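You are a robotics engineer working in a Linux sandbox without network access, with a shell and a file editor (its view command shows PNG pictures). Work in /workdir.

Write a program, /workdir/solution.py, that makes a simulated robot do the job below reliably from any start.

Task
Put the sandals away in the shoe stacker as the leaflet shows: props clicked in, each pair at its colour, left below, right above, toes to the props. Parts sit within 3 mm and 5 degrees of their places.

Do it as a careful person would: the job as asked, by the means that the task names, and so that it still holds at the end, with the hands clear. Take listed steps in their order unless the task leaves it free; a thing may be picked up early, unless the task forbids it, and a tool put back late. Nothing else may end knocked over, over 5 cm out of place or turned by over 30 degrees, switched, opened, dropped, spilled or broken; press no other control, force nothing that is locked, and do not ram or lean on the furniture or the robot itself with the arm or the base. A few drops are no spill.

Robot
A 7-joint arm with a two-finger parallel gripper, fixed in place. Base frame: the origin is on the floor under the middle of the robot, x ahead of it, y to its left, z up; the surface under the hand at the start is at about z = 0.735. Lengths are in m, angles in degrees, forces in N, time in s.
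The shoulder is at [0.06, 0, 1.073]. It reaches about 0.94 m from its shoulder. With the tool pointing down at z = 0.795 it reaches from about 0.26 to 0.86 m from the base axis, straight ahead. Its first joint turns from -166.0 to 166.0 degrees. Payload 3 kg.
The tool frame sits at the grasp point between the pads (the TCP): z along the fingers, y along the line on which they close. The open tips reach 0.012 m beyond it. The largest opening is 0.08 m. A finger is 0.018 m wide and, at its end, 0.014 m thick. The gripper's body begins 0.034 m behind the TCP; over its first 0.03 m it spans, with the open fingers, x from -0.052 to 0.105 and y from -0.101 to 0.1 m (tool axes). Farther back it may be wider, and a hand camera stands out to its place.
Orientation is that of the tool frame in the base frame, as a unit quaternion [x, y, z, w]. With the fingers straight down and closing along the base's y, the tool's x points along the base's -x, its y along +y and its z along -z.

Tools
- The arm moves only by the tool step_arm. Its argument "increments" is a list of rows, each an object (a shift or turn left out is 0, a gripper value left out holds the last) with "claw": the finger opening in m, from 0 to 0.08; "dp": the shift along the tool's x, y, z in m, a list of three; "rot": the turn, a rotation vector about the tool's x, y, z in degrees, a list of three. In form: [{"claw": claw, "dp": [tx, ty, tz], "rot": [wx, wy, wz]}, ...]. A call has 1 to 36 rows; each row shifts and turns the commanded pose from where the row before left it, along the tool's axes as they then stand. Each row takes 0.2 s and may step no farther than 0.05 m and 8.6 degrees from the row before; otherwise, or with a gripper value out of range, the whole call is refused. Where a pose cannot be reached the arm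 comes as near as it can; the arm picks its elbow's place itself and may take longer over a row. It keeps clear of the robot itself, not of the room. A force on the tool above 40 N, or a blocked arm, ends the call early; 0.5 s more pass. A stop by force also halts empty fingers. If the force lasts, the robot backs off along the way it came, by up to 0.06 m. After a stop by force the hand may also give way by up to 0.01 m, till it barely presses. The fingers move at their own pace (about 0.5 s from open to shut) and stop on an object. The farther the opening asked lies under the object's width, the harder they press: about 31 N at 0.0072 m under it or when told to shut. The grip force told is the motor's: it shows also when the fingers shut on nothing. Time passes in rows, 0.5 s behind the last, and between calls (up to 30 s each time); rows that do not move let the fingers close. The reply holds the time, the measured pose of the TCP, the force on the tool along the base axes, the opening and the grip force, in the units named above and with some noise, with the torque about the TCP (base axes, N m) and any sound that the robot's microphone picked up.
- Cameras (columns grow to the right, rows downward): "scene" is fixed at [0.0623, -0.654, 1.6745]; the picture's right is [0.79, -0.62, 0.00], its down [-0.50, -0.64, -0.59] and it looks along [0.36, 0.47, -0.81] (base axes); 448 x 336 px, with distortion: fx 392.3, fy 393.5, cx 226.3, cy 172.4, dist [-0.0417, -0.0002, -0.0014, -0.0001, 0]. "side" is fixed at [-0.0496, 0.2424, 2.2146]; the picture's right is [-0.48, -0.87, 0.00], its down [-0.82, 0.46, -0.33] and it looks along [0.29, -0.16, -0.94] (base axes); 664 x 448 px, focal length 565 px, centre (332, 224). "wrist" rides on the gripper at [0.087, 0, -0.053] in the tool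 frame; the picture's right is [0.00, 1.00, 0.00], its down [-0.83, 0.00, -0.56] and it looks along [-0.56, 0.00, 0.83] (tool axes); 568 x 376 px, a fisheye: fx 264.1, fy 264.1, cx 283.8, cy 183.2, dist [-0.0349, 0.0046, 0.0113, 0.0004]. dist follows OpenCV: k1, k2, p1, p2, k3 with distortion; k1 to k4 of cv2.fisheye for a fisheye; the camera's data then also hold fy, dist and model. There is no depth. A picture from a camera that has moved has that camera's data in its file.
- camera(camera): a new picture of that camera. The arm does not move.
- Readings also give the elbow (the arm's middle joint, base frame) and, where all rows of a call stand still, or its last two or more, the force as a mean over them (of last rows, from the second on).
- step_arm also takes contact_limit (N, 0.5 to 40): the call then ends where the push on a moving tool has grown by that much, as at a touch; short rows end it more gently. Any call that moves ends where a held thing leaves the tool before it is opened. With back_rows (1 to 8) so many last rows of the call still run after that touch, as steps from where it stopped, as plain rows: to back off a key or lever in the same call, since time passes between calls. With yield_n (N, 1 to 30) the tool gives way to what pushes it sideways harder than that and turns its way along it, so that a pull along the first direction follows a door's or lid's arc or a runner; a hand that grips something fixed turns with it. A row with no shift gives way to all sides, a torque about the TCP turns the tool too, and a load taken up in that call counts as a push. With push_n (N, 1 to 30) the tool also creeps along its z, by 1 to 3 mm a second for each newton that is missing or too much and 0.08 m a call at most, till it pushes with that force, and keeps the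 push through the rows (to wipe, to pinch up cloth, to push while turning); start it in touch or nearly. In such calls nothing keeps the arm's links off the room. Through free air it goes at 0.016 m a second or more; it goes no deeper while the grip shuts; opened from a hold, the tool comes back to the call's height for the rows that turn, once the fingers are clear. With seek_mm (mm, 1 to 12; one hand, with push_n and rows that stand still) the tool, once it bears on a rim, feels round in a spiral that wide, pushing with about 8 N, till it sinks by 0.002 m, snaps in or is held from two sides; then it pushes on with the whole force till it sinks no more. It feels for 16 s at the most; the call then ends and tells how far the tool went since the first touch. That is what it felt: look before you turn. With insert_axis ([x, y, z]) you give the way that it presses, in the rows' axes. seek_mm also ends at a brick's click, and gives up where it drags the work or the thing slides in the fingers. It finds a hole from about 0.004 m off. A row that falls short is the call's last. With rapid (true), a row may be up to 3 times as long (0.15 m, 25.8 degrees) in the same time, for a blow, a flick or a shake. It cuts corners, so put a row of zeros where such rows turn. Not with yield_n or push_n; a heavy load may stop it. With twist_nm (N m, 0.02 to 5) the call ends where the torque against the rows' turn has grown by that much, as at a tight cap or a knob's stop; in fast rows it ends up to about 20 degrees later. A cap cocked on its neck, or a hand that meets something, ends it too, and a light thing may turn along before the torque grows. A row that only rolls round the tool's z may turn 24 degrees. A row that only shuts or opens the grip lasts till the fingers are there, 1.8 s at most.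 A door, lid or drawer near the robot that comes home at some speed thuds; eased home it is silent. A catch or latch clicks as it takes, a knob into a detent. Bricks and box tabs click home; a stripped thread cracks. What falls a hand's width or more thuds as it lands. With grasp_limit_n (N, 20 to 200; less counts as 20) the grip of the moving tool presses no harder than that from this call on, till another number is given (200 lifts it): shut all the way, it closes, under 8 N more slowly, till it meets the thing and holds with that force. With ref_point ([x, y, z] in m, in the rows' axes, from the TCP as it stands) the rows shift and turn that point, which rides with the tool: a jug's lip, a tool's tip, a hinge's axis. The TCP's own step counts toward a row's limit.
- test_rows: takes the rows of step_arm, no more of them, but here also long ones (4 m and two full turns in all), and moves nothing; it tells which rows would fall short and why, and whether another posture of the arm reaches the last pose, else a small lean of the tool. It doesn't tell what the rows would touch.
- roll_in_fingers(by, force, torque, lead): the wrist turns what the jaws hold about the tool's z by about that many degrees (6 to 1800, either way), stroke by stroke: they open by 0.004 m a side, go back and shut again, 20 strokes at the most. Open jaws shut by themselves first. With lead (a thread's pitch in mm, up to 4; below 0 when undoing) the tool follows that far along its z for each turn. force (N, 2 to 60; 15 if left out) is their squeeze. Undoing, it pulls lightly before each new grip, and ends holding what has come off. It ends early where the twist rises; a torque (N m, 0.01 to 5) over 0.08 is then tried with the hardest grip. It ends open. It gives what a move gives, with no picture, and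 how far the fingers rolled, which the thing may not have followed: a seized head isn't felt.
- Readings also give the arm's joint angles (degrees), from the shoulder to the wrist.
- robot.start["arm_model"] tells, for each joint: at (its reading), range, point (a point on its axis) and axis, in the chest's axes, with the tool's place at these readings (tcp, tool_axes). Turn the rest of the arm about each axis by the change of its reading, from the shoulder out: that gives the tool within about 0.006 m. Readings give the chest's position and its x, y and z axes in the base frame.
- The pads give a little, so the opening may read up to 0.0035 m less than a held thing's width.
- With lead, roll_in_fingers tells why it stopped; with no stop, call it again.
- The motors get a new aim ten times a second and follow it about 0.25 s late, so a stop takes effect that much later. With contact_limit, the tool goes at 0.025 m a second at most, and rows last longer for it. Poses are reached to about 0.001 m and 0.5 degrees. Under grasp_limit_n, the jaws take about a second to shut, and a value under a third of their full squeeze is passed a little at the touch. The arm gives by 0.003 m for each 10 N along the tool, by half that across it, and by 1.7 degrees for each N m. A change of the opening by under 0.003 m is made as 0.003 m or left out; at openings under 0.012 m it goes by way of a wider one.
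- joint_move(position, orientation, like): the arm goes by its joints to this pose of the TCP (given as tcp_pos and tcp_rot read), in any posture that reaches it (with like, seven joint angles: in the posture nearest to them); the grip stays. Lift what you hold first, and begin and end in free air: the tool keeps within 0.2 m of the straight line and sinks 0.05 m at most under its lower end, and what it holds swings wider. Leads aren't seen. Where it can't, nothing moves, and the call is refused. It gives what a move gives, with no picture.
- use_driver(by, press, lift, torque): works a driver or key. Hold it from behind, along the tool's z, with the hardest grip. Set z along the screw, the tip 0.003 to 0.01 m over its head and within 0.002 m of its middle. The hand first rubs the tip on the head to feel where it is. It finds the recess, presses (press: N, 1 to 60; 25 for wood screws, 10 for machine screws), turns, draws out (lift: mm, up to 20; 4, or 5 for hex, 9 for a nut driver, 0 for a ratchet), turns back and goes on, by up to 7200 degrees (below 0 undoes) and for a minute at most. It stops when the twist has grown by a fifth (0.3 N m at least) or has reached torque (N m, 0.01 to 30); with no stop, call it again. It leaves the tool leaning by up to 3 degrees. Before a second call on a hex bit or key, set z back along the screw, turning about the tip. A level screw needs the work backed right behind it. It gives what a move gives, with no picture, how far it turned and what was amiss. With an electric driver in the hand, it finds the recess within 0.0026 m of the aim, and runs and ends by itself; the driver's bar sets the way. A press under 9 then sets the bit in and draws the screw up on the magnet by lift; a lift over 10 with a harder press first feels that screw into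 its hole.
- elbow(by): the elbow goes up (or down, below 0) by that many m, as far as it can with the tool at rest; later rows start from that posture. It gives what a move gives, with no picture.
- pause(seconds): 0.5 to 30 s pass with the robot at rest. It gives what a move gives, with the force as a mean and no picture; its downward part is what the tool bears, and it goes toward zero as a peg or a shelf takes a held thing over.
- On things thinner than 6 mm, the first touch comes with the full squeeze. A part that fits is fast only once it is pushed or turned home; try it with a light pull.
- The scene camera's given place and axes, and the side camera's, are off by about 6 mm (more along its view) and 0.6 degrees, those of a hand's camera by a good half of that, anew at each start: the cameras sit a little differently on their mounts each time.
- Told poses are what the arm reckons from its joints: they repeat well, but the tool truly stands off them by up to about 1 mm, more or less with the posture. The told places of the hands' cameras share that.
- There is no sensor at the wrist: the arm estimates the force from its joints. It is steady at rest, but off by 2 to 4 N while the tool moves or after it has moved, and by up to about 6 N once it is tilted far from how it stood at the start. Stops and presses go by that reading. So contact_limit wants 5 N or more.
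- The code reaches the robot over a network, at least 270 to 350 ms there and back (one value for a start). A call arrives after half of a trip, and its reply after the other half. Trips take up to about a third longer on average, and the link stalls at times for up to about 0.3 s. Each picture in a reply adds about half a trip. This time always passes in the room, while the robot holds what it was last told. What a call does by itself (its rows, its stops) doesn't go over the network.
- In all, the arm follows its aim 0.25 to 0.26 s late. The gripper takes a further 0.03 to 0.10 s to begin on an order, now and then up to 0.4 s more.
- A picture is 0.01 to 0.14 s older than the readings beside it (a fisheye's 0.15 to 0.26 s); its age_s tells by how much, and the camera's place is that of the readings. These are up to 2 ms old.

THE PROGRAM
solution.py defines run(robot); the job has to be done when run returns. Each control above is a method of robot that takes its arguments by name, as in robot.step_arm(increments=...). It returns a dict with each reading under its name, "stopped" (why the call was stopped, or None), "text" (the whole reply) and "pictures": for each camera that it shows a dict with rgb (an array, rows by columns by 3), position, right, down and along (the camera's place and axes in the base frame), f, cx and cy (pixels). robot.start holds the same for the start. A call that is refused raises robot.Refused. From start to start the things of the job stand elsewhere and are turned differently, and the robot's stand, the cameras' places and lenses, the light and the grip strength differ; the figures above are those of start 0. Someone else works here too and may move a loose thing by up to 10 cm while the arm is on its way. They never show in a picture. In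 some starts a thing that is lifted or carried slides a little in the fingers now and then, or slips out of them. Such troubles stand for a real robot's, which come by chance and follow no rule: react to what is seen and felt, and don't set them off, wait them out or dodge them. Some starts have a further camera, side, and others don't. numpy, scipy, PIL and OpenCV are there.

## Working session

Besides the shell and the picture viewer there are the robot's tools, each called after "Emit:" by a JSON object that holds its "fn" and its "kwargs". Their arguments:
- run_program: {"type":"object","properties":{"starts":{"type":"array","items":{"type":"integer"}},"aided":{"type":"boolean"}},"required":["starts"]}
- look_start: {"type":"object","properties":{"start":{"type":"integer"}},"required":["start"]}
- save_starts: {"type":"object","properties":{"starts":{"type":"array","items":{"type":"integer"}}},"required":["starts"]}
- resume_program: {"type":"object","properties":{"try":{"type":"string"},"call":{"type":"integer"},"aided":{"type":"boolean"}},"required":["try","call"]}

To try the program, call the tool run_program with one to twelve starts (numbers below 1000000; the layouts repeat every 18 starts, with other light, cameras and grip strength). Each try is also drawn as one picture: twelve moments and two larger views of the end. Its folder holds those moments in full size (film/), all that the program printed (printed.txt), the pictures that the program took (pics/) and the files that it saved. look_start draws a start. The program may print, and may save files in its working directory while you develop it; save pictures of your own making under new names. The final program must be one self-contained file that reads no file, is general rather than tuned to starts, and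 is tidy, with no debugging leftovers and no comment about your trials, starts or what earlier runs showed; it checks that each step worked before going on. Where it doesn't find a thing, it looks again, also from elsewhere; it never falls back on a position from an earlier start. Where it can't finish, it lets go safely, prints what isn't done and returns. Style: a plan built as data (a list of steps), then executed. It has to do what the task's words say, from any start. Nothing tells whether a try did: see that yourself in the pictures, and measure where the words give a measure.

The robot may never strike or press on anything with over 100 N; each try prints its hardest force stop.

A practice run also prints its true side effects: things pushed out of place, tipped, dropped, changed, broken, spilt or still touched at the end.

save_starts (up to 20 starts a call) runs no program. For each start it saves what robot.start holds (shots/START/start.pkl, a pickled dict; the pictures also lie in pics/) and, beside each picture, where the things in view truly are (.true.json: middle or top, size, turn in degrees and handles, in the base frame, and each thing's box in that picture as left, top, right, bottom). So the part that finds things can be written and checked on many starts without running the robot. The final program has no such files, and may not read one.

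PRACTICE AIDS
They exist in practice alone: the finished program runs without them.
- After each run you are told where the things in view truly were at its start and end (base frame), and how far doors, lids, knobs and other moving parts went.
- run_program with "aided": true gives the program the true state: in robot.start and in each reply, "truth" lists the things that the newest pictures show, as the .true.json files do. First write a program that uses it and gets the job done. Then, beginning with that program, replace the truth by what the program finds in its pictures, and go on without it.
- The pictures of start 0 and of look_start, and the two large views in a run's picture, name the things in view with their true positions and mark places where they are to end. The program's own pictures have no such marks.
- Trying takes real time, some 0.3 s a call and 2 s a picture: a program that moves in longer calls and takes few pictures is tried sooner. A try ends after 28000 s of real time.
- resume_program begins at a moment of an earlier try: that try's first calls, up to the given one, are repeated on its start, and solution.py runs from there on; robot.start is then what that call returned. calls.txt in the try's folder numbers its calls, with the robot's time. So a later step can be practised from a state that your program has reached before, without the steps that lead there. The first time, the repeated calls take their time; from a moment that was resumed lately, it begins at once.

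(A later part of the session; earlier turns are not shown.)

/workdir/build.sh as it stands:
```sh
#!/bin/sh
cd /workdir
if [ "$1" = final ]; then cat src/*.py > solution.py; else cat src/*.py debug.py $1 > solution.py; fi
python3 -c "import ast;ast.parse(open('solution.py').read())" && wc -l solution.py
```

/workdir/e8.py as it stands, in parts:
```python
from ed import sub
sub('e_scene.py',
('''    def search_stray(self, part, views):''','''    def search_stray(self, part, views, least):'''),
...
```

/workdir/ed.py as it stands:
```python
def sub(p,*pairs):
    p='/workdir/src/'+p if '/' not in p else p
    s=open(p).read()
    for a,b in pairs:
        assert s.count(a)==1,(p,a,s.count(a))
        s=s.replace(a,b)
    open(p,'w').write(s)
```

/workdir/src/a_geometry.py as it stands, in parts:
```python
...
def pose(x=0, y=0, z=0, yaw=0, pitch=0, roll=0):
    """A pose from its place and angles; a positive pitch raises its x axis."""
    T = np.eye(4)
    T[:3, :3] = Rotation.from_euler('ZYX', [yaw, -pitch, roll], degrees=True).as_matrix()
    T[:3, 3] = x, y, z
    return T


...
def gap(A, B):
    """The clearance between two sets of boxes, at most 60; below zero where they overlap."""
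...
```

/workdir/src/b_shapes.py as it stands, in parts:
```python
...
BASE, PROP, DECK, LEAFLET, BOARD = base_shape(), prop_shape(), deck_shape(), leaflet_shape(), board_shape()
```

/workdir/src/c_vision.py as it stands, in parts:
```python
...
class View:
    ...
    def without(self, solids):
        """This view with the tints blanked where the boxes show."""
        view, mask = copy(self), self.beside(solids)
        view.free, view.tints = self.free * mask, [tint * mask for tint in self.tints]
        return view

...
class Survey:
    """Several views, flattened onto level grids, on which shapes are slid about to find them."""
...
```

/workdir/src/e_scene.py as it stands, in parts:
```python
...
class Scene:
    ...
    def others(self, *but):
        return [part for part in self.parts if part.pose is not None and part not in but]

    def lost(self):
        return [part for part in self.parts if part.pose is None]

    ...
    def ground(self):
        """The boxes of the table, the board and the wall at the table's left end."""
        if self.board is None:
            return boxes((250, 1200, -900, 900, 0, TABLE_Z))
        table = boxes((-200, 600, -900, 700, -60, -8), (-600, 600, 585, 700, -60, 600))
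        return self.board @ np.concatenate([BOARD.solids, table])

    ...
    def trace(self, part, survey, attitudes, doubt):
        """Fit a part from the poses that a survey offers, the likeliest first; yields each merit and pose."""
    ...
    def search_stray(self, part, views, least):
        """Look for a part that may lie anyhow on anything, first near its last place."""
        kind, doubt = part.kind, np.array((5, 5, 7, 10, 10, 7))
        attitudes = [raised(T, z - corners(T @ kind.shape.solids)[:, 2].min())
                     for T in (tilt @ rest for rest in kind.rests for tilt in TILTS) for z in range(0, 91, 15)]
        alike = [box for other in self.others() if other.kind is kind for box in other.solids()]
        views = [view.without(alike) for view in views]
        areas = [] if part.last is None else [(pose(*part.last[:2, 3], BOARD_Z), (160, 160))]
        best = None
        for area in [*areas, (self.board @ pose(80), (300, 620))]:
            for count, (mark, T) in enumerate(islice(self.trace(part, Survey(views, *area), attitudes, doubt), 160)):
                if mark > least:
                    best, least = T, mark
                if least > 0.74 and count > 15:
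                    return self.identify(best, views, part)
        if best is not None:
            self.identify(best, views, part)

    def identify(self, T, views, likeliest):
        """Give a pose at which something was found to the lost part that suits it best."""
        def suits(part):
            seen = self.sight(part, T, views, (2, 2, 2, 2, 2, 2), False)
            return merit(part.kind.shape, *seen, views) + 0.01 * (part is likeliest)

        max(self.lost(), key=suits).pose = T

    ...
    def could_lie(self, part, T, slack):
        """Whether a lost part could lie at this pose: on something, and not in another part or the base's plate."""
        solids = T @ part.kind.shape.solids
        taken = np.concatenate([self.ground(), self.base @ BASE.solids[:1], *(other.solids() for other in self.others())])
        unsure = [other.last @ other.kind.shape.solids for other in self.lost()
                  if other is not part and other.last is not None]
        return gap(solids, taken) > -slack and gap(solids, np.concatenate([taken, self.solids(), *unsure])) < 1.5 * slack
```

```bash
cd /workdir; cat src/f_hand.py src/g_job.py
```

```text
# ------------------------------------------------------------------------------------ handling

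# Hand poses for looking: for the base, in the robot's frame; all round, in the base's frame; where a part was lost.
OVERVIEWS = [pose(60, yaw=yaw) @ pose(390, 0, 1060, pitch=-20) for yaw in (22, -22, 62, -62)]
LOOKOUTS = [pose(-40, 320, 250, 0, -24), pose(0, 310, 200, 0, 2), pose(-60, 60, 200, 80, -15),
            pose(-30, 0, 250, 0, -22), pose(-30, 0, 130, 0, 5), pose(-60, -60, 200, -80, -15),
            pose(0, -310, 200, 0, 2), pose(-40, -320, 250, 0, -24)]
FURTHER_LOOKOUTS = [pose(-60, -400, 240, -70, -22), pose(-110, -100, 170, 30, -30), pose(40, 0, 200, 0, -10),
                    pose(-110, 100, 170, -30, -30), pose(-60, 400, 240, 70, -22)]
CLOSE_LOOKOUTS = [pose(yaw=yaw) @ pose(-20, 0, 150) for yaw in (-70, 0, 70)]
STAND_OFF = pose(-25, 0, 80)
# How a part may have slid and swung in the fingers, and the space between their pads.
SLIDES = [pose(x, 0, z, pitch=pitch) for x, z, pitch in
          product((0, -6, 6), range(0, -36, -7), (0, -6, 6, -13, 13, -21, 21, -30, 30, -40, 40))]
PINCH = boxes((-9, 9, -40, 40, -10, 10))

# A way to take a part. at: its pose, or the twin of it that the grip is meant for.
Way = namedtuple('Way', 'strain at grip')


class Handler:
    """Looks at things, takes hold of them, carries them and sets them down."""

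    def __init__(self, robot):
        self.robot, self.arm, self.scene = robot, Arm(robot), Scene()
        self.held = self.grip = self.load = None

    def body(self):
        """The boxes of the hand and of what it holds, in the hand's frame."""
        load = [self.load @ self.held.kind.shape.solids] if self.held else []
        return np.concatenate([PALM, fingers(self.arm.opening), *load])

    def route(self, goal, turn):
        """A way to the goal: up, across at the lowest height that is clear, and down."""
        start, eased = self.arm.hand, self.arm.linkage.eased
        body = sagging = self.body()
        things, ground = self.scene.solids(self.held), self.scene.ground()
        hanging = max(T[2, 3] - corners(T @ body)[:, 2].min() for T in (start, goal))
        if self.held:
            sagged = inv(start) @ raised(start @ self.load, -self.held.kind.sag)
            sagging = np.concatenate([body, sagged @ self.held.kind.shape.solids])

        def climb(foot, z):
            top = eased(at_height(foot, max(foot[2, 3], z)))
            knee = at_height(foot, min(foot[2, 3] + 22, top[2, 3]))
            slope = between(knee, top, step=20)
            if norm(top[:2, 3] - foot[:2, 3]) < 1 or any(gap(T @ body, things) < 4 for T in slope):
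                return [foot, *between(foot, at_height(foot, top[2, 3]), step=20)]
            return [foot, knee, *slope]

        for z in BOARD_Z + 50 + hanging + np.arange(0, 350, 8):
            up, down = climb(start, z), climb(goal, z)
            stops = [up[-1], *map(eased, between(up[-1], down[-1], turn)), down[-1]]
            across = [up[-1], *(T for A, B in zip(stops, stops[1:]) for T in between(A, B, step=40))]
            if all(gap(T @ sagging, things) > 18 and gap(T @ sagging, ground) > 0 for T in across):
                return up[1:] + across + down[-2::-1]
        return None

    def travel(self, goal):
        if abs(self.arm.joints[2]) > 55 and self.arm.linkage.twist(self.arm.linkage.solve(goal)) < 1.5:
            self.regroup(goal)
        for regrouped in (False, True):
            for turn in self.arm.turns(goal):
                path = self.route(goal, turn)
                if path and self.arm.can_follow(path):
                    return self.arm.follow(path)
            if not regrouped:
                self.regroup(goal)
        raise OutOfReach('there is no clear way within reach')

    def regroup(self, goal):
        """Take a posture that suits the goal, in free air high over the table."""
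        linkage = self.arm.linkage
        distance, bearing = linkage.polar(self.scene.base if self.scene.base is not None else goal)
        home = pose(*linkage.points[0, :2], yaw=bearing) @ pose(np.clip(distance - 70, 420, 600), 0, 1080)
        turn, goal_turn = (wrap(bearing - linkage.polar(T)[1]) for T in (self.arm.hand, goal))
        path = self.route(pose(*home[:3, 3], heading(self.arm.hand) + turn), turn)
        if path is None:
            raise OutOfReach('there is no clear way up')
        self.arm.follow(path)
        self.arm.swing(pose(*home[:3, 3], heading(goal) + goal_turn))

    def look(self):
        picture = self.robot.camera(camera='wrist')['pictures']['wrist']
        view = View(picture, self.arm.hand, fingers(self.arm.opening), self.scene.mount)
        view.classify(0.6 * np.median(view.rgb, axis=(0, 1)) if self.scene.grey is None else self.scene.grey)
        return view

    def look_from(self, T):
        """Take a picture from this pose, or from one higher up or nearer in that can be had."""
        T, linkage = T.copy(), self.arm.linkage
        while gap(T @ self.body(), self.scene.solids()) < 20:
            T = raised(T, 10)
        for _ in range(20):
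            joints = linkage.solve(T)
            if joints is not None and joints[3] < FOLDED + 1 and gap(T @ self.body(), self.scene.ground()) > 5:
                break
            T[:2, 3] += (linkage.points[0, :2] - T[:2, 3]) * np.copysign(0.03, linkage.polar(T)[0] - 420)
        self.travel(T)
        return self.look()

    def find_base(self):
        self.scene.base = None
        for overview in OVERVIEWS:
            self.arm.glide(at_height(self.arm.hand, overview[2, 3]))
            if self.scene.find_base([self.look_from(overview)], overview @ pose(pitch=20) @ pose(z=BAY_Z - 1060), (330, 520)):
                return
        raise Trouble('the base is not to be seen')

    def survey(self):
        """Look all round, and bring the scene up to date."""
        scene, views = self.scene, []
        if not scene.bays:
            self.find_base()
        for lookouts, least in ((LOOKOUTS, 0.7), (FURTHER_LOOKOUTS, 0.55)):
            middle = scene.base if scene.leaflet is None else scene.board @ pose(50, 0, 14.5)
            lasts = [pose(*part.last[:2, 3], BAY_Z, heading(middle)) for part in scene.lost() if part.last is not None]
            for T in [*(last @ T for last in lasts for T in CLOSE_LOOKOUTS), *(middle @ T for T in lookouts)]:
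                with suppress(OutOfReach):
                    views.append(self.look_from(T))
            if not scene.bays and not (scene.calibrate(views) and scene.read_colours(views)):
                continue
            if scene.sight_base(views) is None and not scene.find_base(views, middle, (200, 250)):
                continue
            if scene.leaflet is None and not scene.find_board_and_leaflet(views):
                continue
            scene.check(views)
            scene.search(views, least)
            if not scene.lost() or lookouts is FURTHER_LOOKOUTS:
                return
        raise Trouble('the stacker and its leaflet could not be made out')

    def strain(self, part, at, grip, opening, *but):
        """How awkward it is to have the part at this pose in this grip; infinite if it cannot be."""
        hand, body = at @ grip.pose, np.concatenate([PALM, fingers(opening)])
        if corners(hand @ body)[:, 2].min() < TABLE_Z - 2:
            return np.inf
        if any(gap(backed(hand, h) @ body, at @ part.kind.shape.solids) < 1 for h in (0, 15, 35)):
            return np.inf
        things = np.concatenate([self.scene.solids(part, *but), self.scene.ground()])
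        room = min(gap(backed(hand, h) @ body, things) for h in (4, 20, 45))
        if room < 2:
            return np.inf
        linkage, twist = self.arm.linkage, 0
        for T in (hand, backed(hand, 25), linkage.eased(raised(hand, 75))):
            joints = linkage.solve(T)
            if joints is None or gap(linkage.forearm(joints), things) < 10:
                return np.inf
            twist = max(twist, linkage.twist(joints))
        return 3 * max(0, 5 - room) + twist

    def ways(self, part, at, grips, target=None, but=()):
        """The ways to take a part that lies at a pose, for a target if one is given; the least awkward first."""
        hopes = [Way(grip.cost + leaning_cost(at @ twin @ grip.pose), at @ twin, grip)
                 for grip in grips for twin in part.kind.twins]
        found = []
        for way in sorted(hopes, key=lambda way: way.strain):
            while found and found[0].strain <= way.strain:
                yield found.pop(0)
            strain = way.strain + self.strain(part, way.at, way.grip, way.grip.opening, *but)
            if target is not None and strain < np.inf:
                strain += self.strain(part, target, way.grip, way.grip.parting, *but)
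            if strain < np.inf:
                found = sorted([*found, way._replace(strain=strain)], key=lambda way: way.strain)
        yield from found

    def spots(self, part, rest, near, shun=None):
        """Free spots on the board for a part in this attitude, those nearest to the given poses first."""
        board, solids, others = self.scene.board, part.kind.shape.solids, self.scene.solids(part)
        places = sorted((board @ pose(x, y) for x in range(-125, 126, 25) for y in range(-400, 401, 25)),
                        key=lambda T: sum(norm(T[:3, 3] - N[:3, 3]) for N in near))
        spots = [T for place in places for T in (place @ pose(yaw=yaw) @ rest for yaw in range(0, 360, 30))
                 if (abs(corners(inv(board) @ T @ solids)[:, :2]) < (165, 440)).all()
                 and gap(T @ solids, others) > 20 and (shun is None or gap(T @ solids, shun) > 55)]
        return spots[::len(spots) // 150 + 1]

    def stopover(self, part, target=None, shun=None):
        """A way to take a part, and a free spot from which it gets on towards the target; or None."""
        kind, best, least = part.kind, None, np.inf
        righting = grips_for(kind, kind.rests[0])
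        for rest in kind.rests:
            upright = rest is kind.rests[0]
            ways = list(islice(self.ways(part, part.pose, righting if upright else grips_for(kind, rest)), 5))
            spots = self.spots(part, rest, [T for T in (part.pose, target) if T is not None], shun) if ways else []
            for (rank, spot), way in product(enumerate(spots), ways):
                strain = rank / 6 + way.strain
                if strain < least:
                    strain += self.strain(part, spot, way.grip, way.grip.parting)
                if strain < least:
                    onward = self.ways(part, spot, kind.grips, target) if upright else self.ways(part, spot, righting)
                    strain += next((then.strain for then in onward), np.inf)
                if strain < least:
                    best, least = (way, spot), strain
            if best:
                return best
        return None

    def approach(self, part, way):
        """Go up to a part and find its pose closely; False if the grip then no longer suits."""
        part.pose, grip = way.at, way.grip
        views = [self.look_from(part.pose @ grip.pose @ STAND_OFF)]
        T, share, count = self.scene.sight(part, part.pose, views, (6, 6, 2, 2, 2, 6))
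        if merit(part.kind.shape, T, share, count, views) < (0.6 if slant(T) < 15 else 0.5):
            part.lose()
            raise Trouble(f'the {part.kind.name} is not where it was')
        part.pose = T
        for other in self.scene.others(part):
            if not other.seated and gap(other.solids(), part.solids()) < 60 and self.scene.is_gone(other, views):
                raise Trouble(f'the {other.kind.name} has been moved')
        return self.strain(part, T, grip, grip.opening) < np.inf

    def advance(self, goal, forces, slack):
        """Go slowly to a pose, with more force after a stop; False if the hand stays more than the slack above it."""
        for force in forces:
            self.arm.feel(goal, force, step=3.5)
            if self.arm.hand[2, 3] - goal[2, 3] < slack:
                return True
        return False

    def pick(self, part, grip):
        arm, goal = self.arm, part.pose @ grip.pose
        self.grip = grip
        arm.set_fingers(grip.opening)
        self.travel(backed(goal, 40 if arm.linkage.polar(goal)[0] > 300 else 25))
        if not self.advance(goal, (8, 10), 4):
            raise Trouble(f'the fingers met something at the {part.kind.name}')
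        if arm.stopped:
            arm.glide(backed(arm.hand, 1))
        arm.set_fingers(grip.closing)
        if not arm.has_something():
            raise Trouble(f'the fingers missed the {part.kind.name}')
        part.seated, arm.holding = None, True
        self.held, self.load = part, inv(arm.hand) @ part.pose

    def sight_load(self, views):
        """Find how the held part sits in the fingers, in which it may have slid or swung; False if unclear."""
        part, hand = self.held, self.arm.hand
        squash = self.arm.opening / self.grip.foam if self.grip.foam else 1
        shape = joined((part.kind.shape, np.diag([1, squash, 1, 1]) @ self.load))
        doubt, others = (3, 1.5, 3, 1.5, 4, 2), self.scene.solids(part)
        fits = [fit(shape, hand, views, doubt, others, (8, 5, 3, 2, 2))]
        if fits[0][1] < 0.75:
            fits += [fit(shape, hand @ slide, views, doubt, others, (12, 8, 5, 3, 2, 2))
                     for slide in SLIDES if gap(slide @ shape.solids, PINCH) < 0]
        T, share, count = max(fits, key=lambda f: merit(shape, *f, views) + 0.06 * (f is fits[0]))
        if share < 0.45 or count < 30:
            return False
        # Squashed foam looks turned although the pads hold it straight.
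        self.load = nudge(offset(hand, T) * (1, 1, 1, 1, 1, not self.grip.foam)) @ self.load
        part.pose = hand @ self.load
        return True

    def line_up(self, place, hovers):
        """Bring the held part over a place on the base, by sight; returns the hand's pose for that place."""
        (high, low), name = hovers, self.held.kind.name
        goal, hover = self.scene.base @ place @ inv(self.load), high
        self.travel(raised(goal, hover))
        for _ in range(6):
            views = [self.look()]
            seen, base = self.sight_load(views), self.scene.sight_base(views)
            slide = offset(self.grip.pose, inv(self.load))
            if not seen or norm(slide[:3]) > 14 or norm(slide[3:]) > 20:
                raise Trouble(f'the {name} has shifted too far in the fingers')
            if base is None:
                raise Trouble('the base is not where it was')
            before, goal = goal, base @ place @ inv(self.load)
            if gap(raised(goal, 4) @ PALM, self.scene.solids(self.held)) < 0:
                raise Trouble(f'there is no room for the hand to put the {name} in')
            change = abs(offset(before, goal)).max()
            if hover == low and change < 1:
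                break
            hover = low if change < 4 else high
            self.arm.glide(raised(goal, hover))
        self.arm.settle(raised(goal, low))
        return goal

    def lower(self, goal):
        """Let the held part down until it bears; False if that is well above the goal."""
        return self.advance(raised(goal, -1.5), (6, 9), 4.5)

    def click_in(self, goal):
        """Push the held part into its socket until it snaps; False if it stays on the rim."""
        arm = self.arm
        arm.sounds = ''
        arm.feel(goal, 10, step=2)
        if 'snap' not in arm.sounds and arm.hand[2, 3] - goal[2, 3] > 6:
            arm.send([{}] * 8, push_n=25, seek_mm=3, insert_axis=(-UP @ (arm.hand @ TO_TOOL)[:3, :3]).tolist())
        if 'snap' not in arm.sounds and arm.hand[2, 3] - goal[2, 3] > 8:
            return False
        for force in (25, 30):
            if 'snap' not in arm.sounds:
                arm.send([{}] * 10, push_n=force)
        self.held.clicked = arm.sounds.rfind('snap') > arm.sounds.rfind('pop')
        return True

    def release(self):
        self.held, self.arm.holding = None, False
        self.arm.set_fingers(self.grip.parting)

    def set_down(self, spot):
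        """Put the held part on a spot of the board."""
        self.travel(raised(spot @ inv(self.load), 45))
        if self.sight_load([self.look()]):
            with suppress(OutOfReach):
                self.travel(raised(spot @ inv(self.load), 15))
        self.advance(raised(spot @ inv(self.load), -20), (7, 9), 28)
        self.held.pose = spot
        self.release()

    def let_go(self):
        """After trouble: put down what is still held, and draw the open hand up."""
        arm, part = self.arm, self.held
        with suppress(Trouble, self.robot.Refused):
            if part and arm.has_something():
                grip = self.grip._replace(pose=inv(self.load))
                spots = (spot for rest in part.kind.rests for spot in self.spots(part, rest, [arm.hand]))
                spot = next((spot for spot in spots if self.strain(part, spot, grip, grip.parting) < 8), None)
                if spot is not None:
                    self.set_down(spot)
        if self.held:
            arm.holding, part.pose = False, arm.hand @ self.load
            if arm.has_something():
                arm.feel(at_height(arm.hand, TABLE_Z), 8)
            self.release()
            part.lose()
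        if self.grip and arm.opening < self.grip.parting - 3:
            arm.set_fingers(self.grip.parting)
        arm.send(arm.rows(between(arm.hand, at_height(arm.hand, max(arm.hand[2, 3], BAY_Z + 150)), step=15)))


# ----------------------------------------------------------------------------------------- job

# Where the parts go, in the frame of their bay.
SOCKET, FLOOR, RAMP = pose(101), pose(), pose(2.9, 0, 44.3, pitch=12.8)
TREAD = RAMP @ pose(-18.7, 0, 9)

# hovers: the heights over its place at which the part is lined up. clicks: whether it is pushed home.
Step = namedtuple('Step', 'part bay place hovers clicks')
PLAN = [*(Step('prop', colour, SOCKET, (50, 19), True) for colour in COLOURS),
        *(Step(f'left {colour} sandal', colour, FLOOR, (45, 10), False) for colour in COLOURS),
        *(Step('deck', colour, RAMP, (45, 14), False) for colour in COLOURS),
        *(Step(f'right {colour} sandal', colour, TREAD, (45, 10), False) for colour in COLOURS)]
MOST_MISHAPS, MOST_TRIES = 25, 12


class Job(Handler):
    """Carries out the plan, always at the first step that does not hold yet."""

    def to_do(self):
        return [step for step in PLAN if not any(part.seated is step for part in self.scene.parts)]

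    def place(self, step):
        return pose(y=self.scene.bays[step.bay]) @ step.place

    def misfit(self, part, step, at):
        """How far off the step's place a pose in the base's frame is: (distance, angle)."""
        return min((misfit(self.place(step) @ twin, at) for twin in part.kind.twins), key=lambda miss: miss[1])

    def blocker(self, part, at, *but):
        """The uppermost other part that lies in or over a part at this pose, if any."""
        over = self.scene.over(at @ part.kind.shape.solids, part, *but)
        return max(over, key=lambda other: other.solids()[:, 2, 3].min(), default=None)

    def obstacle(self, part, at, grips, *but):
        """A neighbour that keeps the hand from a part at this pose, if possible a loose one."""
        gaps = {other: gap(other.solids(), at @ part.kind.shape.solids) for other in self.scene.others(part, *but)}
        near = sorted((other for other in gaps if gaps[other] < 60 and not other.clicked),
                      key=lambda other: (bool(other.seated), gaps[other]))
        for count, other in enumerate(near, 1):
            if any(self.ways(part, at, grips, but=near[:count])):
                return other
        raise Trouble(f'the hand cannot get at the {part.kind.name}')

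    def put_aside(self, part, target=None, shun=None, waiting=()):
        """Move a part to a free spot of the board, after whatever lies on it or keeps the hand from it."""
        for _ in range(6):
            other = self.blocker(part, part.pose, *waiting)
            found = None if other else self.stopover(part, target, shun)
            if not found:
                other = other or self.obstacle(part, part.pose, all_grips(part.kind), *waiting)
                self.put_aside(other, shun=part.solids(), waiting=(*waiting, part))
            elif self.approach(part, found[0]):
                self.pick(part, found[0].grip)
                return self.set_down(found[1])
        raise Trouble(f'the {part.kind.name} cannot be taken where it lies')

    def inspect(self, part, step, hand):
        """Look at a part that should be in its place, and count it as seated if it is."""
        scene = self.scene
        part.pose = scene.base @ self.place(step)
        part.seated = step if part.clicked else None
        views = [self.look_from(hand @ STAND_OFF)]
        base = scene.sight_base(views)
        if base is None:
            raise Trouble('the base is not where it was')
        T, share, count = scene.sight(part, base @ self.place(step), views, (4, 4, 1.5, 2, 2, 4))
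        if merit(part.kind.shape, T, share, count, views) < 0.55:
            part.lose()
            raise Trouble(f'the {step.part} is not to be seen in its place')
        if not part.clicked:
            distance, angle = self.misfit(part, step, inv(base) @ T)
            part.pose = scene.base @ inv(base) @ T
            part.seated = step if distance < 1.9 and angle < 3 and not step.clicks else None

    def put_in(self, step):
        for _ in range(3):
            goal = self.line_up(self.place(step) @ nudge(-self.held.drift), step.hovers)
            if self.click_in(goal) if step.clicks else self.lower(goal):
                return
        raise Trouble(f'the {step.part} does not go into its place')

    def attempt(self, step):
        """Do the step or, if something has to be done first, that."""
        scene = self.scene
        target = scene.base @ self.place(step)
        parts = [part for part in scene.others() if part.kind.name == step.part and not part.seated]
        if not parts:
            raise Trouble(f'no {step.part} is to be seen')
        part = min(parts, key=lambda part: norm(part.pose[:3, 3] - target[:3, 3]))
        shun = np.concatenate([target @ part.kind.shape.solids, part.solids()])
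        other = self.blocker(part, target) or self.blocker(part, part.pose)
        if other:
            return self.put_aside(other, shun=shun)
        distance, angle = self.misfit(part, step, inv(scene.base) @ part.pose)
        if distance < 4 and angle < 6 and not step.clicks:
            linkage = self.arm.linkage
            hands = [part.pose @ grip.pose for grip in part.kind.grips[:2]]
            self.inspect(part, step, min(hands, key=lambda T: linkage.twist(linkage.solve(T @ STAND_OFF))))
            if part.seated:
                return
        way = next(self.ways(part, part.pose, part.kind.grips, target), None)
        if way is None and any(self.ways(part, target, part.kind.grips)):
            return self.put_aside(part, target)
        if way is None:
            return self.put_aside(self.obstacle(part, target, part.kind.grips), shun=shun)
        if not self.approach(part, way):
            return
        distance, angle = self.misfit(part, step, inv(scene.base) @ part.pose)
        self.pick(part, way.grip)
        if step.clicks and distance < 8 and angle < 10:
            self.click_in(self.arm.hand)
            part.clicked = part.clicked or distance < 2
        else:
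            self.put_in(step)
        self.release()
        self.inspect(part, step, self.arm.hand)
        miss = offset(scene.base @ self.place(step), part.pose)
        if not part.seated and not step.clicks and norm(miss) < 6:
            part.drift = np.clip(part.drift + miss * (0.6, 0.6, 0, 0, 0, 0.6), -2.5, 2.5)

    def work(self):
        """Go on until a survey finds every step done, or until trying again is of no use."""
        tries, mishaps, sure = [0] * len(PLAN), 0, False
        while mishaps < MOST_MISHAPS and max(tries) <= MOST_TRIES:
            try:
                if not sure:
                    self.survey()
                    if not self.to_do():
                        return
                step = self.to_do()[0]
                tries[[s is step for s in PLAN].index(True)] += 1
                self.attempt(step)
                sure = bool(self.to_do())
            except (Trouble, self.robot.Refused) as trouble:
                print(f'Looking again: {trouble}')
                mishaps, sure = mishaps + 1, False
                self.let_go()


def run(robot):
    job = Job(robot)
    job.work()
    for step in job.to_do():
        print(f'Not done: the {step.part} in the {step.bay} bay')
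```

```bash
cd /workdir; cat debug.py; echo ------; cat stress.py; echo ------; cat t36.py; echo -----; cat lg.sh; cat ed.py; cat mkcases.py
```

```text
# ======== development only
import pickle as _pickle, time as _time, traceback as _tb, zlib as _zlib
np.set_printoptions(precision=1, suppress=True, linewidth=200)
_real_run = run
_LOG = []
_STATE = {'t': 0, 'n': 0, 'pic': 0, 'truth': None, 'job': None}
def log(*a):
    _LOG.append('[%3d p%d %5.1f] ' % (_STATE['n'], _STATE['pic'], _STATE['t']) + ' '.join(str(x) for x in a))
class Recorder:
    def __init__(s, robot):
        s._r = robot; s.start = robot.start; s.Refused = robot.Refused; s.tape = [('start', {}, s._pack(robot.start))]
    def _pack(s, r):
        r = dict(r); r['pictures'] = {k: dict(p, rgb=cv2.imencode('.png', p['rgb'])[1].tobytes()) for k, p in r.get('pictures', {}).items() if k == 'wrist'}; return r
    def __getattr__(s, name):
        def call(**kw):
            try: r = getattr(s._r, name)(**kw)
            except s.Refused as e:
                s.tape.append((name, kw, 'REFUSED ' + str(e))); log('REFUSED', name, e); raise
            s.tape.append((name, kw, s._pack(r)))
            _STATE['n'] += 1
            _STATE['t'] = r.get('time', _STATE['t'])
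            if name == 'camera': _STATE['pic'] += 1
            if r.get('truth') and name == 'camera': _STATE['truth'] = r['truth']
            if name == 'test_rows':
                if 'fall short' in r['text']: log('   test:', r['text'][r['text'].find('(row'):][:90].replace('\n', ' '))
            elif name != 'camera':
                extra = [l[:110] for l in r['text'].split('\n') if not l.startswith(('time', 'tcp_', 'ft_force', 'moment', 'grip_w', 'grasp_f', 'joint', 'elbow', 'chest', 'stops so', 'mean force'))]
                if extra: log('   >>', name, extra, 'F', r.get('ft_force'))
            return r
        return call
def _truth(name, T):
    tr = _STATE['truth']
    if not tr: return ''
    key = {'prop': 'deck prop', 'deck': 'stacker deck', 'base': 'stacker base'}.get(name) or name.split()[1]
    c = {'prop': (0, 0, 37.5), 'deck': (0, 0, 10.4), 'base': (0, 0, 6)}.get(name, (0, 0, 19.8))
    p = apply(T, np.array([c], float))[0]
    ts = [t for t in tr if t['name'].startswith(key)]
    if not ts: return 'truth: not in view'
    t = min(ts, key=lambda t: norm(np.array(t['centre']) * 1000 - p))
    yaw = t['yaw'] + (0 if 'sandal' in name else 90); dy = wrap(heading(T) - yaw)
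    if name == 'prop': dy = (dy + 90) % 180 - 90
    return 'err %s yaw %.1f tilt %.1f/%s' % ((p - np.array(t['centre']) * 1000) @ pose(yaw=heading(T))[:3, :3], dy, slant(T), t['tilt'])
def _six(T): return np.r_[T[:3, 3], heading(T), np.degrees(np.arcsin(T[2, 0])), np.degrees(np.arcsin(T[2, 1]))]
def _hook(cls, name, after=None, before=None):
    f = getattr(cls, name)
    def g(self, *a, **k):
        if before: before(self, *a, **k)
        t = _time.process_time(); r = f(self, *a, **k); _STATE['dt'] = _time.process_time() - t
        if after: after(self, r, *a, **k)
        return r
    setattr(cls, name, g)
def _parts(sc):
    for p in sc.parts:
        log('     ', p.kind.name, 'MISSING' if p.pose is None else (_six(inv(sc.base) @ p.pose), 'seated' if p.seated else '', _truth(p.kind.name, p.pose)))
def _sight(sc, r, part, guess, views, *a, **k):
    if len(views) == 1 or tuple(a[0]) == (3, 3, 1, 1.5, 1.5, 3):
        log('   sight', part.kind.name, 'share %.2f n %d merit %.2f' % (r[1], r[2], merit(part.kind.shape, *r, views)), 'moved', offset(guess, r[0]), _truth(part.kind.name, r[0]) if len(views) == 1 else '')
_hook(Scene, 'sight', _sight)
_hook(Scene, 'sight_base', lambda sc, r, *a: log('   base', None if r is None else (_six(inv(_STATE['b0']) @ r), _truth('base', r)), 'share %.2f n %d' % _STATE['fit'][1:]), lambda sc, *a: _STATE.update(b0=sc.base))
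_hook(Scene, 'find_base', lambda sc, r, *a: log('find_base', r, None if sc.base is None else (_six(sc.base), _truth('base', sc.base)), '%.1fs' % _STATE['dt']))
_hook(Scene, 'calibrate', lambda sc, r, *a: log('calibrate', r, offset(np.eye(4), sc.mount).round(2).tolist(), _six(sc.base), _truth('base', sc.base)))
_hook(Scene, 'read_colours', lambda sc, r, *a: log('colours', r, sc.grey, sc.bays))
_hook(Scene, 'find_board_and_leaflet', lambda sc, r, *a: log('board', r, _six(inv(sc.base) @ sc.board), None if sc.leaflet is None else _six(inv(sc.base) @ sc.leaflet)))
_hook(Scene, 'search', lambda sc, r, v, least: log('search', len(sc.others()), '%.1fs' % _STATE['dt']))
_hook(Handler, 'survey', lambda h, r: _parts(h.scene), lambda h: log('SURVEY'))
_hook(Handler, 'regroup', None, lambda h, g: log('REGROUP', h.arm.joints))
_hook(Handler, 'stopover', lambda h, r, p, *a: log('stopover', p.kind.name, None if r is None else (_six(r[0].grip.pose), _six(inv(h.scene.base) @ r[1])), '%.1fs' % _STATE['dt']))
_hook(Handler, 'approach', None, lambda h, p, w: log(' approach', p.kind.name, _six(inv(h.scene.base) @ p.pose), 'grip', _six(w.grip.pose), w.grip.opening, 'strain %.1f' % w.strain))
_hook(Handler, 'pick', lambda h, r, p, g: log(' picked', offset(p.pose @ g.pose, h.arm.hand), 'w %.1f f %.1f' % (h.arm.opening, h.arm.squeeze), h.arm.joints.round()))
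_hook(Handler, 'sight_load', lambda h, r, v: log('   load', r, offset(h.grip.pose, inv(h.load)), 'fits', _STATE['fits'] - _STATE['f0'], 'first %.2f n %d' % _STATE['hist'][_STATE['f0']], 'best %.2f' % max(x[0] for x in _STATE['hist'][_STATE['f0']:]), _truth(h.held.kind.name, h.held.pose)), lambda h, v: _STATE.update(f0=_STATE['fits']))
_hook(Handler, 'line_up', lambda h, r, *a: log(' lined up', offset(r, h.arm.hand), h.arm.joints.round()))
_hook(Job, 'obstacle', lambda j, r, p, *a: log('obstacle to', p.kind.name, ':', r.kind.name, bool(r.seated), '%.1fs' % _STATE['dt']))
_hook(Handler, 'lower', lambda h, r, g: log(' lowered', r, offset(g, h.arm.hand)))
_hook(Handler, 'click_in', lambda h, r, g: log(' click', r, h.held.clicked, offset(g, h.arm.hand)))
_hook(Handler, 'let_go', None, lambda h: log('TROUBLE', _tb.format_exc().strip().split('\n')[-1], _six(h.arm.hand), 'w %.1f' % h.arm.opening))
_hook(Arm, 'settle', lambda a, r, g: log('   settled in', _STATE['n'] - _STATE['n0'], offset(g, a.hand).round(2).tolist()), lambda a, g: _STATE.update(n0=_STATE['n']))
_hook(Job, 'attempt', None, lambda j, s: log('STEP', s.part, s.bay))
_hook(Job, 'inspect', lambda j, r, p, s, h: log(' INSPECT', s.part, s.bay, bool(p.seated), min((offset(j.scene.base @ j.place(s) @ t, p.pose) for t in p.kind.twins), key=norm)))
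_hook(Job, 'work', None, lambda j: _STATE.update(job=j))
_fit = fit
def fit(*a, **k):
    _STATE['fit'] = r = _fit(*a, **k); _STATE['fits'] += 1; _STATE['hist'].append(r[1:]); return r
_STATE.update(fits=0, hist=[]); MOST_MISHAPS, MOST_TRIES = 7, 7
def run(robot):
    rec = Recorder(robot); t0 = _time.process_time()
    try: _real_run(rec)
    except Exception:
        log(_tb.format_exc()); print(_tb.format_exc()[-600:])
    finally:
        log('END cpu %.0f' % (_time.process_time() - t0))
        if type(robot).__name__ != 'Tape':
            open('log.txt', 'w').write('\n'.join(_LOG) + '\n'); _pickle.dump(rec.tape, open('tape.pkl', 'wb'))
        print('calls', _STATE['n'], 'pics', _STATE['pic'], 'time', _STATE['t'])
------

# ======== development only: drops on purpose, to exercise the recovery
_P, _MAXDROPS = 0.4, 6
MOST_MISHAPS, MOST_TRIES = 12, 7
_follow = Arm.follow
def _drop_follow(self, path):
    if 'rng' not in _STATE:
        _STATE['rng'] = np.random.default_rng(int(self.robot.start['pictures']['wrist']['rgb'].sum())); _STATE['drops'] = 0
    rng, job = _STATE['rng'], _STATE['job']
    if self.holding and len(path) >= 12 and _STATE['drops'] < _MAXDROPS and rng.random() < _P * (0.5 if job.held.kind.name == 'prop' else 1):
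        k = int(rng.integers(3, len(path))); rows = self.rows(path)[:k + 2]; rows[k]['claw'] = 0.08; _STATE['drops'] += 1
        log('DROP', job.held.kind.name, 'row', k, 'of', len(path), _six(inv(job.scene.base) @ path[k] @ job.load))
        self.holding = False; self.send(rows); self.holding = True
        raise Trouble('it slipped out of the fingers')
    return _follow(self, path)
Arm.follow = _drop_follow
def _tilts(h, *a):
    seen = {}
    for v in _STATE.pop('truths', []):
        for t in v: seen[t['name'], tuple(np.round(t['centre'], 2))] = t
    for t in seen.values():
        if t['tilt'] > 3 and not 11 < t['tilt'] < 15: log('TILTED', t['name'], t['tilt'], apply(inv(h.scene.base), np.array([t['centre']]) * 1000)[0], t['yaw'], t['foot_top_z'])
_hook(Handler, 'look', lambda h, v: _STATE.setdefault('truths', []).append(_STATE['truth'] or []))
_hook(Handler, 'survey', _tilts, lambda h: _STATE.pop('truths', None))
------
"""t36.py RUN[:k,k]...: stray search and planning on recorded surveys"""
from dev import *
from t34 import Start
def restore(job,st,lost=True):
    sc=job.scene
    for k in ('base','board','leaflet','grey','mount','bays'): setattr(sc,k,st[k])
    for p,(T,i,c,last) in zip(sc.parts,st['parts']):
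        p.pose,p.seated,p.clicked,p.last=T,None if i is None else PLAN[i],c,last if T is None else None
def case(run,k,R=None,n=8):
    C=pickle.load(open(f'cases/{run}.pkl','rb')); R=R or recorded(run); job=Job(Start(run)); restore(job,C[k][0]); sc=job.scene
    V=[mkview(r,sc) for r in R[C[k][0]['pic']:C[k][0]['pic']+(n if run>'014' else 6)]]
    return job,V
if __name__=='__main__':
  for arg in sys.argv[1:]:
    run=arg.split(':')[0]; C=pickle.load(open(f'cases/{run}.pkl','rb')); R=recorded(run)
    for k in ([int(x) for x in arg.split(':')[1].split(',')] if ':' in arg else range(1,len(C))):
        job,V=case(run,k,R); sc=job.scene
        if len(V)<6: continue
        t=time.process_time(); sc.sight_base(V); sc.check(V); lost=sc.lost()
        if not lost: continue
        sc.search(V,0.55); t=time.process_time()-t
        for p in lost:
            if p.pose is None: print(run,k,p.kind.name,'MISSING','%.0fs'%t,flush=True); continue
            _,sh,n=sc.sight(p,p.pose,V,(1,1,1,1,1,1),False,(2,)); t1=time.process_time()
            top=job.blocker(p,p.pose); f=None if top else job.stopover(p); w=f and f[0]; extra=six(inv(sc.base)@f[1]).round().astype(int).tolist() if f else ''
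            if not top and not f:
                try: extra='obstacle '+job.obstacle(p,p.pose,all_grips(p.kind)).kind.name
                except Trouble as e: extra=str(e)
            print(run,k,p.kind.name[:9],six(inv(sc.base)@p.pose).round().astype(int).tolist(),'m %.2f'%merit(p.kind.shape,p.pose,sh,n,V),terr(p.kind.name,p.pose,V),'%.0fs'%t,'UNDER '+top.kind.name if top else '',
                  'way',w and ('%.1f'%w.strain,six(w.grip.pose).round().astype(int).tolist(),round(w.grip.opening)),extra,'%.0fs'%(time.process_time()-t1),flush=True)
        pickle.dump([(p.pose,p.seated and PLAN.index(p.seated) if False else [s is p.seated for s in PLAN].index(True) if p.seated else None,p.clicked,p.last) for p in sc.parts],open(f'cases/{run}_{k}.parts','wb'))
-----
#!/bin/sh
# lg.sh RUN : the outline of a run's log
grep -v "   sight\|       \|   base\|   load\|settled\|force on the tool changed\|^\[.*\] search" /workdir/runs/$1/log.txt | cut -c1-${2:-170}
def sub(p,*pairs):
    p='/workdir/src/'+p if '/' not in p else p
    s=open(p).read()
    for a,b in pairs:
        assert s.count(a)==1,(p,a,s.count(a))
        s=s.replace(a,b)
    open(p,'w').write(s)
"""mkcases.py RUN...: replay with the run's own program; keep the scene before and after each survey"""
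import sys,pickle,os
os.environ['OMP_NUM_THREADS']='1'
from replay import *
def state(G,job):
    sc=job.scene
    return dict(base=sc.base,board=sc.board,leaflet=sc.leaflet,grey=sc.grey,mount=sc.mount,bays=sc.bays,n=G['_STATE']['n'],pic=G['_STATE']['pic'],
        parts=[(p.pose,None if not p.seated else [s is p.seated for s in G['PLAN']].index(True),p.clicked,getattr(p,'last',None) if hasattr(p,'last') else getattr(p,'_last',None)) for p in sc.parts])
for run in sys.argv[1:]:
    out=[]
    def patch(G):
        import collections; G['VIEWS']=collections.deque(maxlen=1)
        def before_let_go(h):
            if h.held: h.held._last=h.arm.hand@h.load
        G['_hook'](G['Handler'],'let_go',None,before_let_go)
        G['_hook'](G['Handler'],'survey',lambda h,r: out[-1].append(state(G,h)),lambda h: out.append([state(G,h)]))
    G=replay(run,True,None,patch)
    pickle.dump(out,open(f'cases/{run}.pkl','wb')); print(run,len(out),G['_LOG'][-1],flush=True)
```

```bash
cd /workdir; cat > /tmp/e.py <<'EOF'
from ed import sub
sub('e_scene.py',
("""        best = None
        for area in [*areas, (self.board @ pose(80), (300, 620))]:
            for count, (mark, T) in enumerate(islice(self.trace(part, Survey(views, *area), attitudes, doubt), 160)):
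                if mark > least:
                    best, least = T, mark
                if least > 0.74 and count > 15:
                    return self.identify(best, views, part)
        if best is not None:
""","""        best = None
        for area in [*areas, (self.board @ pose(80), (300, 620))]:
            for count, (mark, T) in enumerate(islice(self.trace(part, Survey(views, *area), attitudes, doubt), 160)):
                if mark > least:
                    best, least = T, mark
                if least > 0.74 and count > 15:
                    return self.identify(best, views, part)
            least += 0.06 * (best is not None)
        if best is not None:
"""),
("""        alike = [box for other in self.others() if other.kind is kind for box in other.solids()]
        views = [view.without(alike) for view in views]
""","""        alike = [box for other in self.others() if other.kind is kind for box in other.solids()]
        views = [view.without([*alike, *self.leaflet @ LEAFLET.solids]) for view in views]
"""),
("""        \"\"\"Whether a lost part could lie at this pose: on something, and not in another part or the base's plate.\"\"\"
        solids = T @ part.kind.shape.solids
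        taken = np.concatenate([self.ground(), self.base @ BASE.solids[:1], *(other.solids() for other in self.others())])
        unsure = [other.last @ other.kind.shape.solids for other in self.lost()
                  if other is not part and other.last is not None]
        return gap(solids, taken) > -slack and gap(solids, np.concatenate([taken, self.solids(), *unsure])) < 1.5 * slack
""","""        \"\"\"Whether a lost part could lie at this pose: on something, and not in anything.\"\"\"
        solids, base = T @ part.kind.shape.solids, self.base @ BASE.solids
        firm = np.concatenate([self.ground(), base[:1], *(other.solids() for other in self.others())])
        unsure = [other.last @ other.kind.shape.solids for other in self.lost()
                  if other is not part and other.last is not None]
        return (gap(solids, np.concatenate([firm, self.leaflet @ LEAFLET.solids])) > -slack
                and gap(solids, np.concatenate([firm, base, *unsure])) < 1.5 * slack)
"""))
EOF
python3 /tmp/e.py 2>&1 || (cp /tmp/e.py ./e_tmp.py && python3 e_tmp.py); cat dev.py; export OMP_NUM_THREADS=1; ./build.sh final; time (printf "%s\n" 014_start36:2 014_start50:7 012_start8:2 | xargs -P2 -n1 python3 t36.py)
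```

```text
import pickle,time,sys,glob,os
src=''.join(open(f).read() for f in sorted(glob.glob('/workdir/src/*.py')))
exec(compile(src,'sol','exec'),globals())
np.set_printoptions(precision=2,suppress=True,linewidth=200)
FLIP=np.diag([-1.,1,-1,1])
def finger_boxes(w):
    h=w/2
    return boxes(*[b for s in (-1,1) for b in ((-10,10,s*(h-2),s*(h+15),-13,13),(-12,12,s*(h+4),s*(h+36),-36,-8))])
def tool_of(pic):
    C=np.eye(4); C[:3,:3]=Rotation.from_matrix(np.array([pic['right'],pic['down'],pic['along']]).T).as_matrix(); C[:3,3]=np.array(pic['position'])*1000
    M=np.eye(4); M[:3,:3]=Rotation.from_matrix(np.array([[0,1,0],[-0.829,0,-0.559],[-0.559,0,0.829]]).T).as_matrix(); M[:3,3]=87,0,-53
    return C@inv(M)
def load(run,mount=np.eye(4)):
    S=pickle.load(open(f'/workdir/runs/{run}/shots.pkl','rb')); Vs=[]
    for s in S:
        p=s['pictures']['wrist']; T=tool_of(p); v=View(p,T@finger_boxes(s.get('w',0.08)*1000),mount); v.tag=s.get('tag'); v.truth=s.get('truth'); v.tool=T; v.raw=p['rgb']; Vs.append(v)
    return Vs
def truth_pose(t):
    yaw=t['yaw']+(90 if 'sandal' not in t['name'] else 0)
    z=757.5 if t['name']=='stacker base' else t['foot_top_z'][0]*1000
    return pose(t['centre'][0]*1000,t['centre'][1]*1000,z,yaw)
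def draw(v,items,zoom=2,crop=None,others=()):
    im=cv2.resize(v.raw[...,::-1],None,fx=zoom,fy=zoom,interpolation=cv2.INTER_CUBIC); im=(im*(0.75+0.25*cv2.resize(v.field,None,fx=zoom,fy=zoom)[...,None])).astype(np.uint8); allp=[]
    sol=np.array([b for sh,T in items for b in T@sh.solids]+list(others))
    for sh,T in items:
        P=apply(T,sh.edges[:,:3]); uv=v.project(P[v.sees_edges(placed(sh.edges,T),sol)]); allp.append(uv)
        for a in (uv+0.5)*zoom-0.5: cv2.circle(im,tuple(np.round(a).astype(int)),1 if zoom>1 else 0,(0,255,0),-1)
    if crop is not None:
        c=allp[0].mean(0) if len(allp[0]) else np.array([284,188]); o=np.clip((c-crop).astype(int),0,[568-2*crop[0],376-2*crop[1]])*zoom
        im=im[o[1]:o[1]+2*crop[1]*zoom,o[0]:o[0]+2*crop[0]*zoom]
    return im[::-1,::-1].copy()
def sheet(ims,n,out='/workdir/v/a.png'):
    ims=list(ims)
    while len(ims)%n: ims.append(ims[0]*0)
    cv2.imwrite(out,np.vstack([np.hstack(ims[i:i+n]) for i in range(0,len(ims),n)]))
def calibrate_dev(Vs,B,use=None):
    marks=lattice((-100,0,100),(-130,0,130),(0,)); obs=[]
    for v in (Vs if use is None else [Vs[i] for i in use]):
        T,share,n=fit(BASE,B,[v],(8,8,5,1,1,2),reaches=(12,8,5,3,3,2,2))
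        if share>0.6 and n>250: obs.append((v,v.project(apply(T,marks)),v.sees(apply(T,marks))))
    def res(x):
        P=apply(B@pose(*x[6:]),marks); M=nudge(x[:6])
        return np.concatenate([(v.project(P,v.told@M)-q)[ok].ravel() for v,q,ok in obs]+[x[:3]/4,x[3:6]/0.4,[(B[2,3]+x[8]-757.5)/0.3]])
    r=least_squares(res,np.zeros(10),loss='soft_l1',f_scale=0.5); x=r.x
    for v in Vs: v.camera=v.told@nudge(x[:6])
    return B@pose(*x[6:]),x,len(obs),np.median(abs(r.fun))
def six(T): return np.r_[T[:3,3],heading(T),np.degrees(np.arcsin(np.clip(T[2,0],-1,1))),np.degrees(np.arcsin(np.clip(T[2,1],-1,1)))].round(1)
def recorded(run):
    """the wrist pictures of a recorded run with the hand's pose, the opening and the truth"""
    out=[]; last=None
    for n,kw,r in pickle.load(open(f'/workdir/runs/{run}/tape.pkl','rb')):
        if isinstance(r,str): continue
        if 'tcp_pos' in r: last=r
        if n=='camera':
            p=r['pictures']['wrist']; p=dict(p,rgb=cv2.imdecode(np.frombuffer(p['rgb'],np.uint8),1))
            T=np.eye(4); T[:3]=np.c_[Rotation.from_quat(last['tcp_rot']).as_matrix(),np.array(last['tcp_pos'])*1000]
            out.append((p,T@TO_TOOL,last['grip_width']*1000,r.get('truth')))
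    return out
def mkview(rec,sc):
    p,H,w,tr=rec; v=View(p,H,fingers(w),sc.mount); v.raw=p['rgb']; v.hand=H; v.truth=tr
    v.classify(0.6*np.median(v.rgb,axis=(0,1)) if sc.grey is None else sc.grey); return v
def first_survey(R,n0=1):
    sc=Scene(); v=mkview(R[n0-1],sc); ov=OVERVIEWS[n0-1]
    assert sc.find_base([v],ov@pose(pitch=20)@pose(z=BAY_Z-1060),(330,520))
    V=[mkview(r,sc) for r in R[n0:n0+8]]
    assert sc.calibrate(V) and sc.read_colours(V); sc.sight_base(V); assert sc.find_board_and_leaflet(V)
    return sc,V
def terr(name,T,views):
    key={'prop':'deck prop','deck':'stacker deck','base':'stacker base'}.get(name) or name.split()[1]
    c={'prop':(0,0,37.5),'deck':(0,0,10.4),'base':(0,0,6)}.get(name,(0,0,19.8)); p=apply(T,np.array([c],float))[0]
    ts=[t for v in views for t in (v.truth or []) if t['name'].startswith(key)]
    if not ts: return 'no truth'
    t=min(ts,key=lambda t:norm(np.array(t['centre'])*1000-p)); dy=wrap(heading(T)-t['yaw']-(0 if 'sandal' in name else 90))
    if name=='prop': dy=(dy+90)%180-90
    return 'err %s yaw %.1f tilt %.1f/%s'%(((p-np.array(t['centre'])*1000)@pose(yaw=heading(T))[:3,:3]).round(1),dy,slant(T),t['tilt'])
def show_parts(sc,V):
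    for p in sc.parts:
        if p.pose is None: print('  ',p.kind.name,'MISSING'); continue
        _,sh,n=sc.sight(p,p.pose,V,(1,1,1,1,1,1),False,(2,)); print('  ',p.kind.name,six(inv(sc.base)@p.pose),'share %.2f n %d merit %.2f'%(sh,n,merit(p.kind.shape,p.pose,sh,n,V)),terr(p.kind.name,p.pose,V))
1495 solution.py
014_start36 2 prop MISSING 76s
014_start50 7 deck [-48, -62, 22, -1, 1, -47] m 0.61 err [ 0.9 -2.   1.9] yaw -0.9 tilt 47.2/47 151s  way ('6.7', [-108, -19, 26, 90, 11, 0], 24) [-174, -125, -14, 90, 0, 0] 11s
012_start8 2 deck [17, 152, 8, 1, 0, -50] m 0.68 err [-0.2 -0.   0.6] yaw 0.3 tilt 49.8/50 116s  way ('6.5', [-108, -3, 25, 90, 22, 0], 24) [1, 350, -15, 0, 0, 0] 1s
real	3m16.755s
user	5m56.085s
sys	0m4.365s
```

Emit:
{"fn": "run_program", "kwargs": {"starts": [69,56], "aided": false}}

```text
start 69: the program ran to its end; ended at 739 s after 400 calls; force stops 0; side effects: none; picture: runs/015_start69/film.png
truly, at the start (base frame, m): red beach sandal middle [0.712, -0.266, 0.763], turned 94.0 degrees; stacker deck middle [0.647, 0.308, 0.753], turned -90.0 degrees; red beach sandal middle [0.603, 0.438, 0.763], turned 122.0 degrees; yellow beach sandal middle [0.482, 0.45, 0.763], turned -92.0 degrees; stacker deck middle [0.467, 0.132, 0.753], turned 180.0 degrees; yellow beach sandal middle [0.482, -0.266, 0.763], turned 88.0 degrees; blue beach sandal middle [0.808, 0.436, 0.76], turned -45.0 degrees; stacker deck middle [0.647, -0.124, 0.753], turned -90.0 degrees; blue beach sandal middle [0.561, -0.339, 0.763], turned -92.0 degrees; deck prop middle [0.467, 0.304, 0.78], turned 0.0 degrees; deck prop middle [0.467, -0.043, 0.78], turned 0.0 degrees; deck prop middle [0.467, -0.118, 0.78], turned 0.0 degrees; grey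 work board middle [0.597, 0.092, 0.739], turned -90.0 degrees; stacker base middle [0.647, 0.092, 0.763], turned -90.0 degrees
truly, at the end (base frame, m): red beach sandal middle [0.647, 0.192, 0.777], turned 0.0 degrees; stacker deck middle [0.648, 0.193, 0.811], turned -90.0 degrees; red beach sandal middle [0.625, 0.191, 0.825], turned 0.0 degrees; yellow beach sandal middle [0.647, 0.092, 0.777], turned 0.0 degrees; stacker deck middle [0.648, 0.093, 0.811], turned -90.0 degrees; yellow beach sandal middle [0.624, 0.092, 0.825], turned 0.0 degrees; blue beach sandal middle [0.648, -0.008, 0.777], turned 0.0 degrees; stacker deck middle [0.647, -0.008, 0.811], turned -90.0 degrees; blue beach sandal middle [0.625, -0.007, 0.825], turned 1.0 degrees; deck prop middle [0.748, 0.192, 0.795], turned -90.0 degrees; deck prop middle [0.748, 0.092, 0.795], turned -90.0 degrees; deck prop middle [0.748, -0.008, 0.795], turned 90.0 degrees; stacker base middle [0.648, 0.092, 0.763], turned -90.0 degrees; grey work board middle [0.597, 0.092, 0.739], turned -90.0 degrees
Looking again: it slipped out of the fingers
Looking again: it slipped out of the fingers

start 56: the program ran to its end; ended at 505 s after 296 calls; force stops 0; side effects: none; picture: runs/015_start56/film.png
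truly, at the start (base frame, m): red beach sandal middle [0.594, -0.42, 0.763], turned -84.0 degrees; stacker deck middle [0.497, 0.208, 0.753], turned -90.0 degrees; red beach sandal middle [0.447, 0.425, 0.763], turned 117.0 degrees; yellow beach sandal middle [0.29, 0.342, 0.763], turned -78.0 degrees; stacker deck middle [0.317, 0.032, 0.753], turned 180.0 degrees; yellow beach sandal middle [0.323, -0.385, 0.763], turned 65.0 degrees; blue beach sandal middle [0.562, 0.35, 0.763], turned -88.0 degrees; stacker deck middle [0.497, -0.224, 0.753], turned -90.0 degrees; blue beach sandal middle [0.447, -0.366, 0.763], turned 91.0 degrees; deck prop middle [0.317, 0.204, 0.78], turned 0.0 degrees; deck prop middle [0.317, -0.143, 0.78], turned 0.0 degrees; deck prop middle [0.317, -0.218, 0.78], turned 0.0 degrees; stacker base middle [0.497, -0.008, 0.763], turned -90.0 degrees; grey work board middle [0.447, -0.008, 0.739], turned -90.0 degrees; stacker leaflet middle [0.74, 0.02, 0.868], turned -92.0 degrees
truly, at the end (base frame, m): red beach sandal middle [0.496, 0.093, 0.777], turned 0.0 degrees; stacker deck middle [0.497, 0.094, 0.811], turned -90.0 degrees; red beach sandal middle [0.473, 0.093, 0.825], turned 0.0 degrees; yellow beach sandal middle [0.497, -0.006, 0.777], turned 0.0 degrees; stacker deck middle [0.498, -0.006, 0.811], turned -90.0 degrees; yellow beach sandal middle [0.474, -0.007, 0.825], turned 1.0 degrees; blue beach sandal middle [0.497, -0.107, 0.777], turned 0.0 degrees; stacker deck middle [0.498, -0.106, 0.811], turned -89.0 degrees; blue beach sandal middle [0.475, -0.106, 0.825], turned 1.0 degrees; deck prop middle [0.597, 0.095, 0.795], turned -89.0 degrees; deck prop middle [0.597, -0.005, 0.795], turned 90.0 degrees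; deck prop middle [0.598, -0.105, 0.795], turned 90.0 degrees; stacker base middle [0.497, -0.006, 0.763], turned -90.0 degrees; grey work board middle [0.447, -0.008, 0.739], turned -90.0 degrees
```

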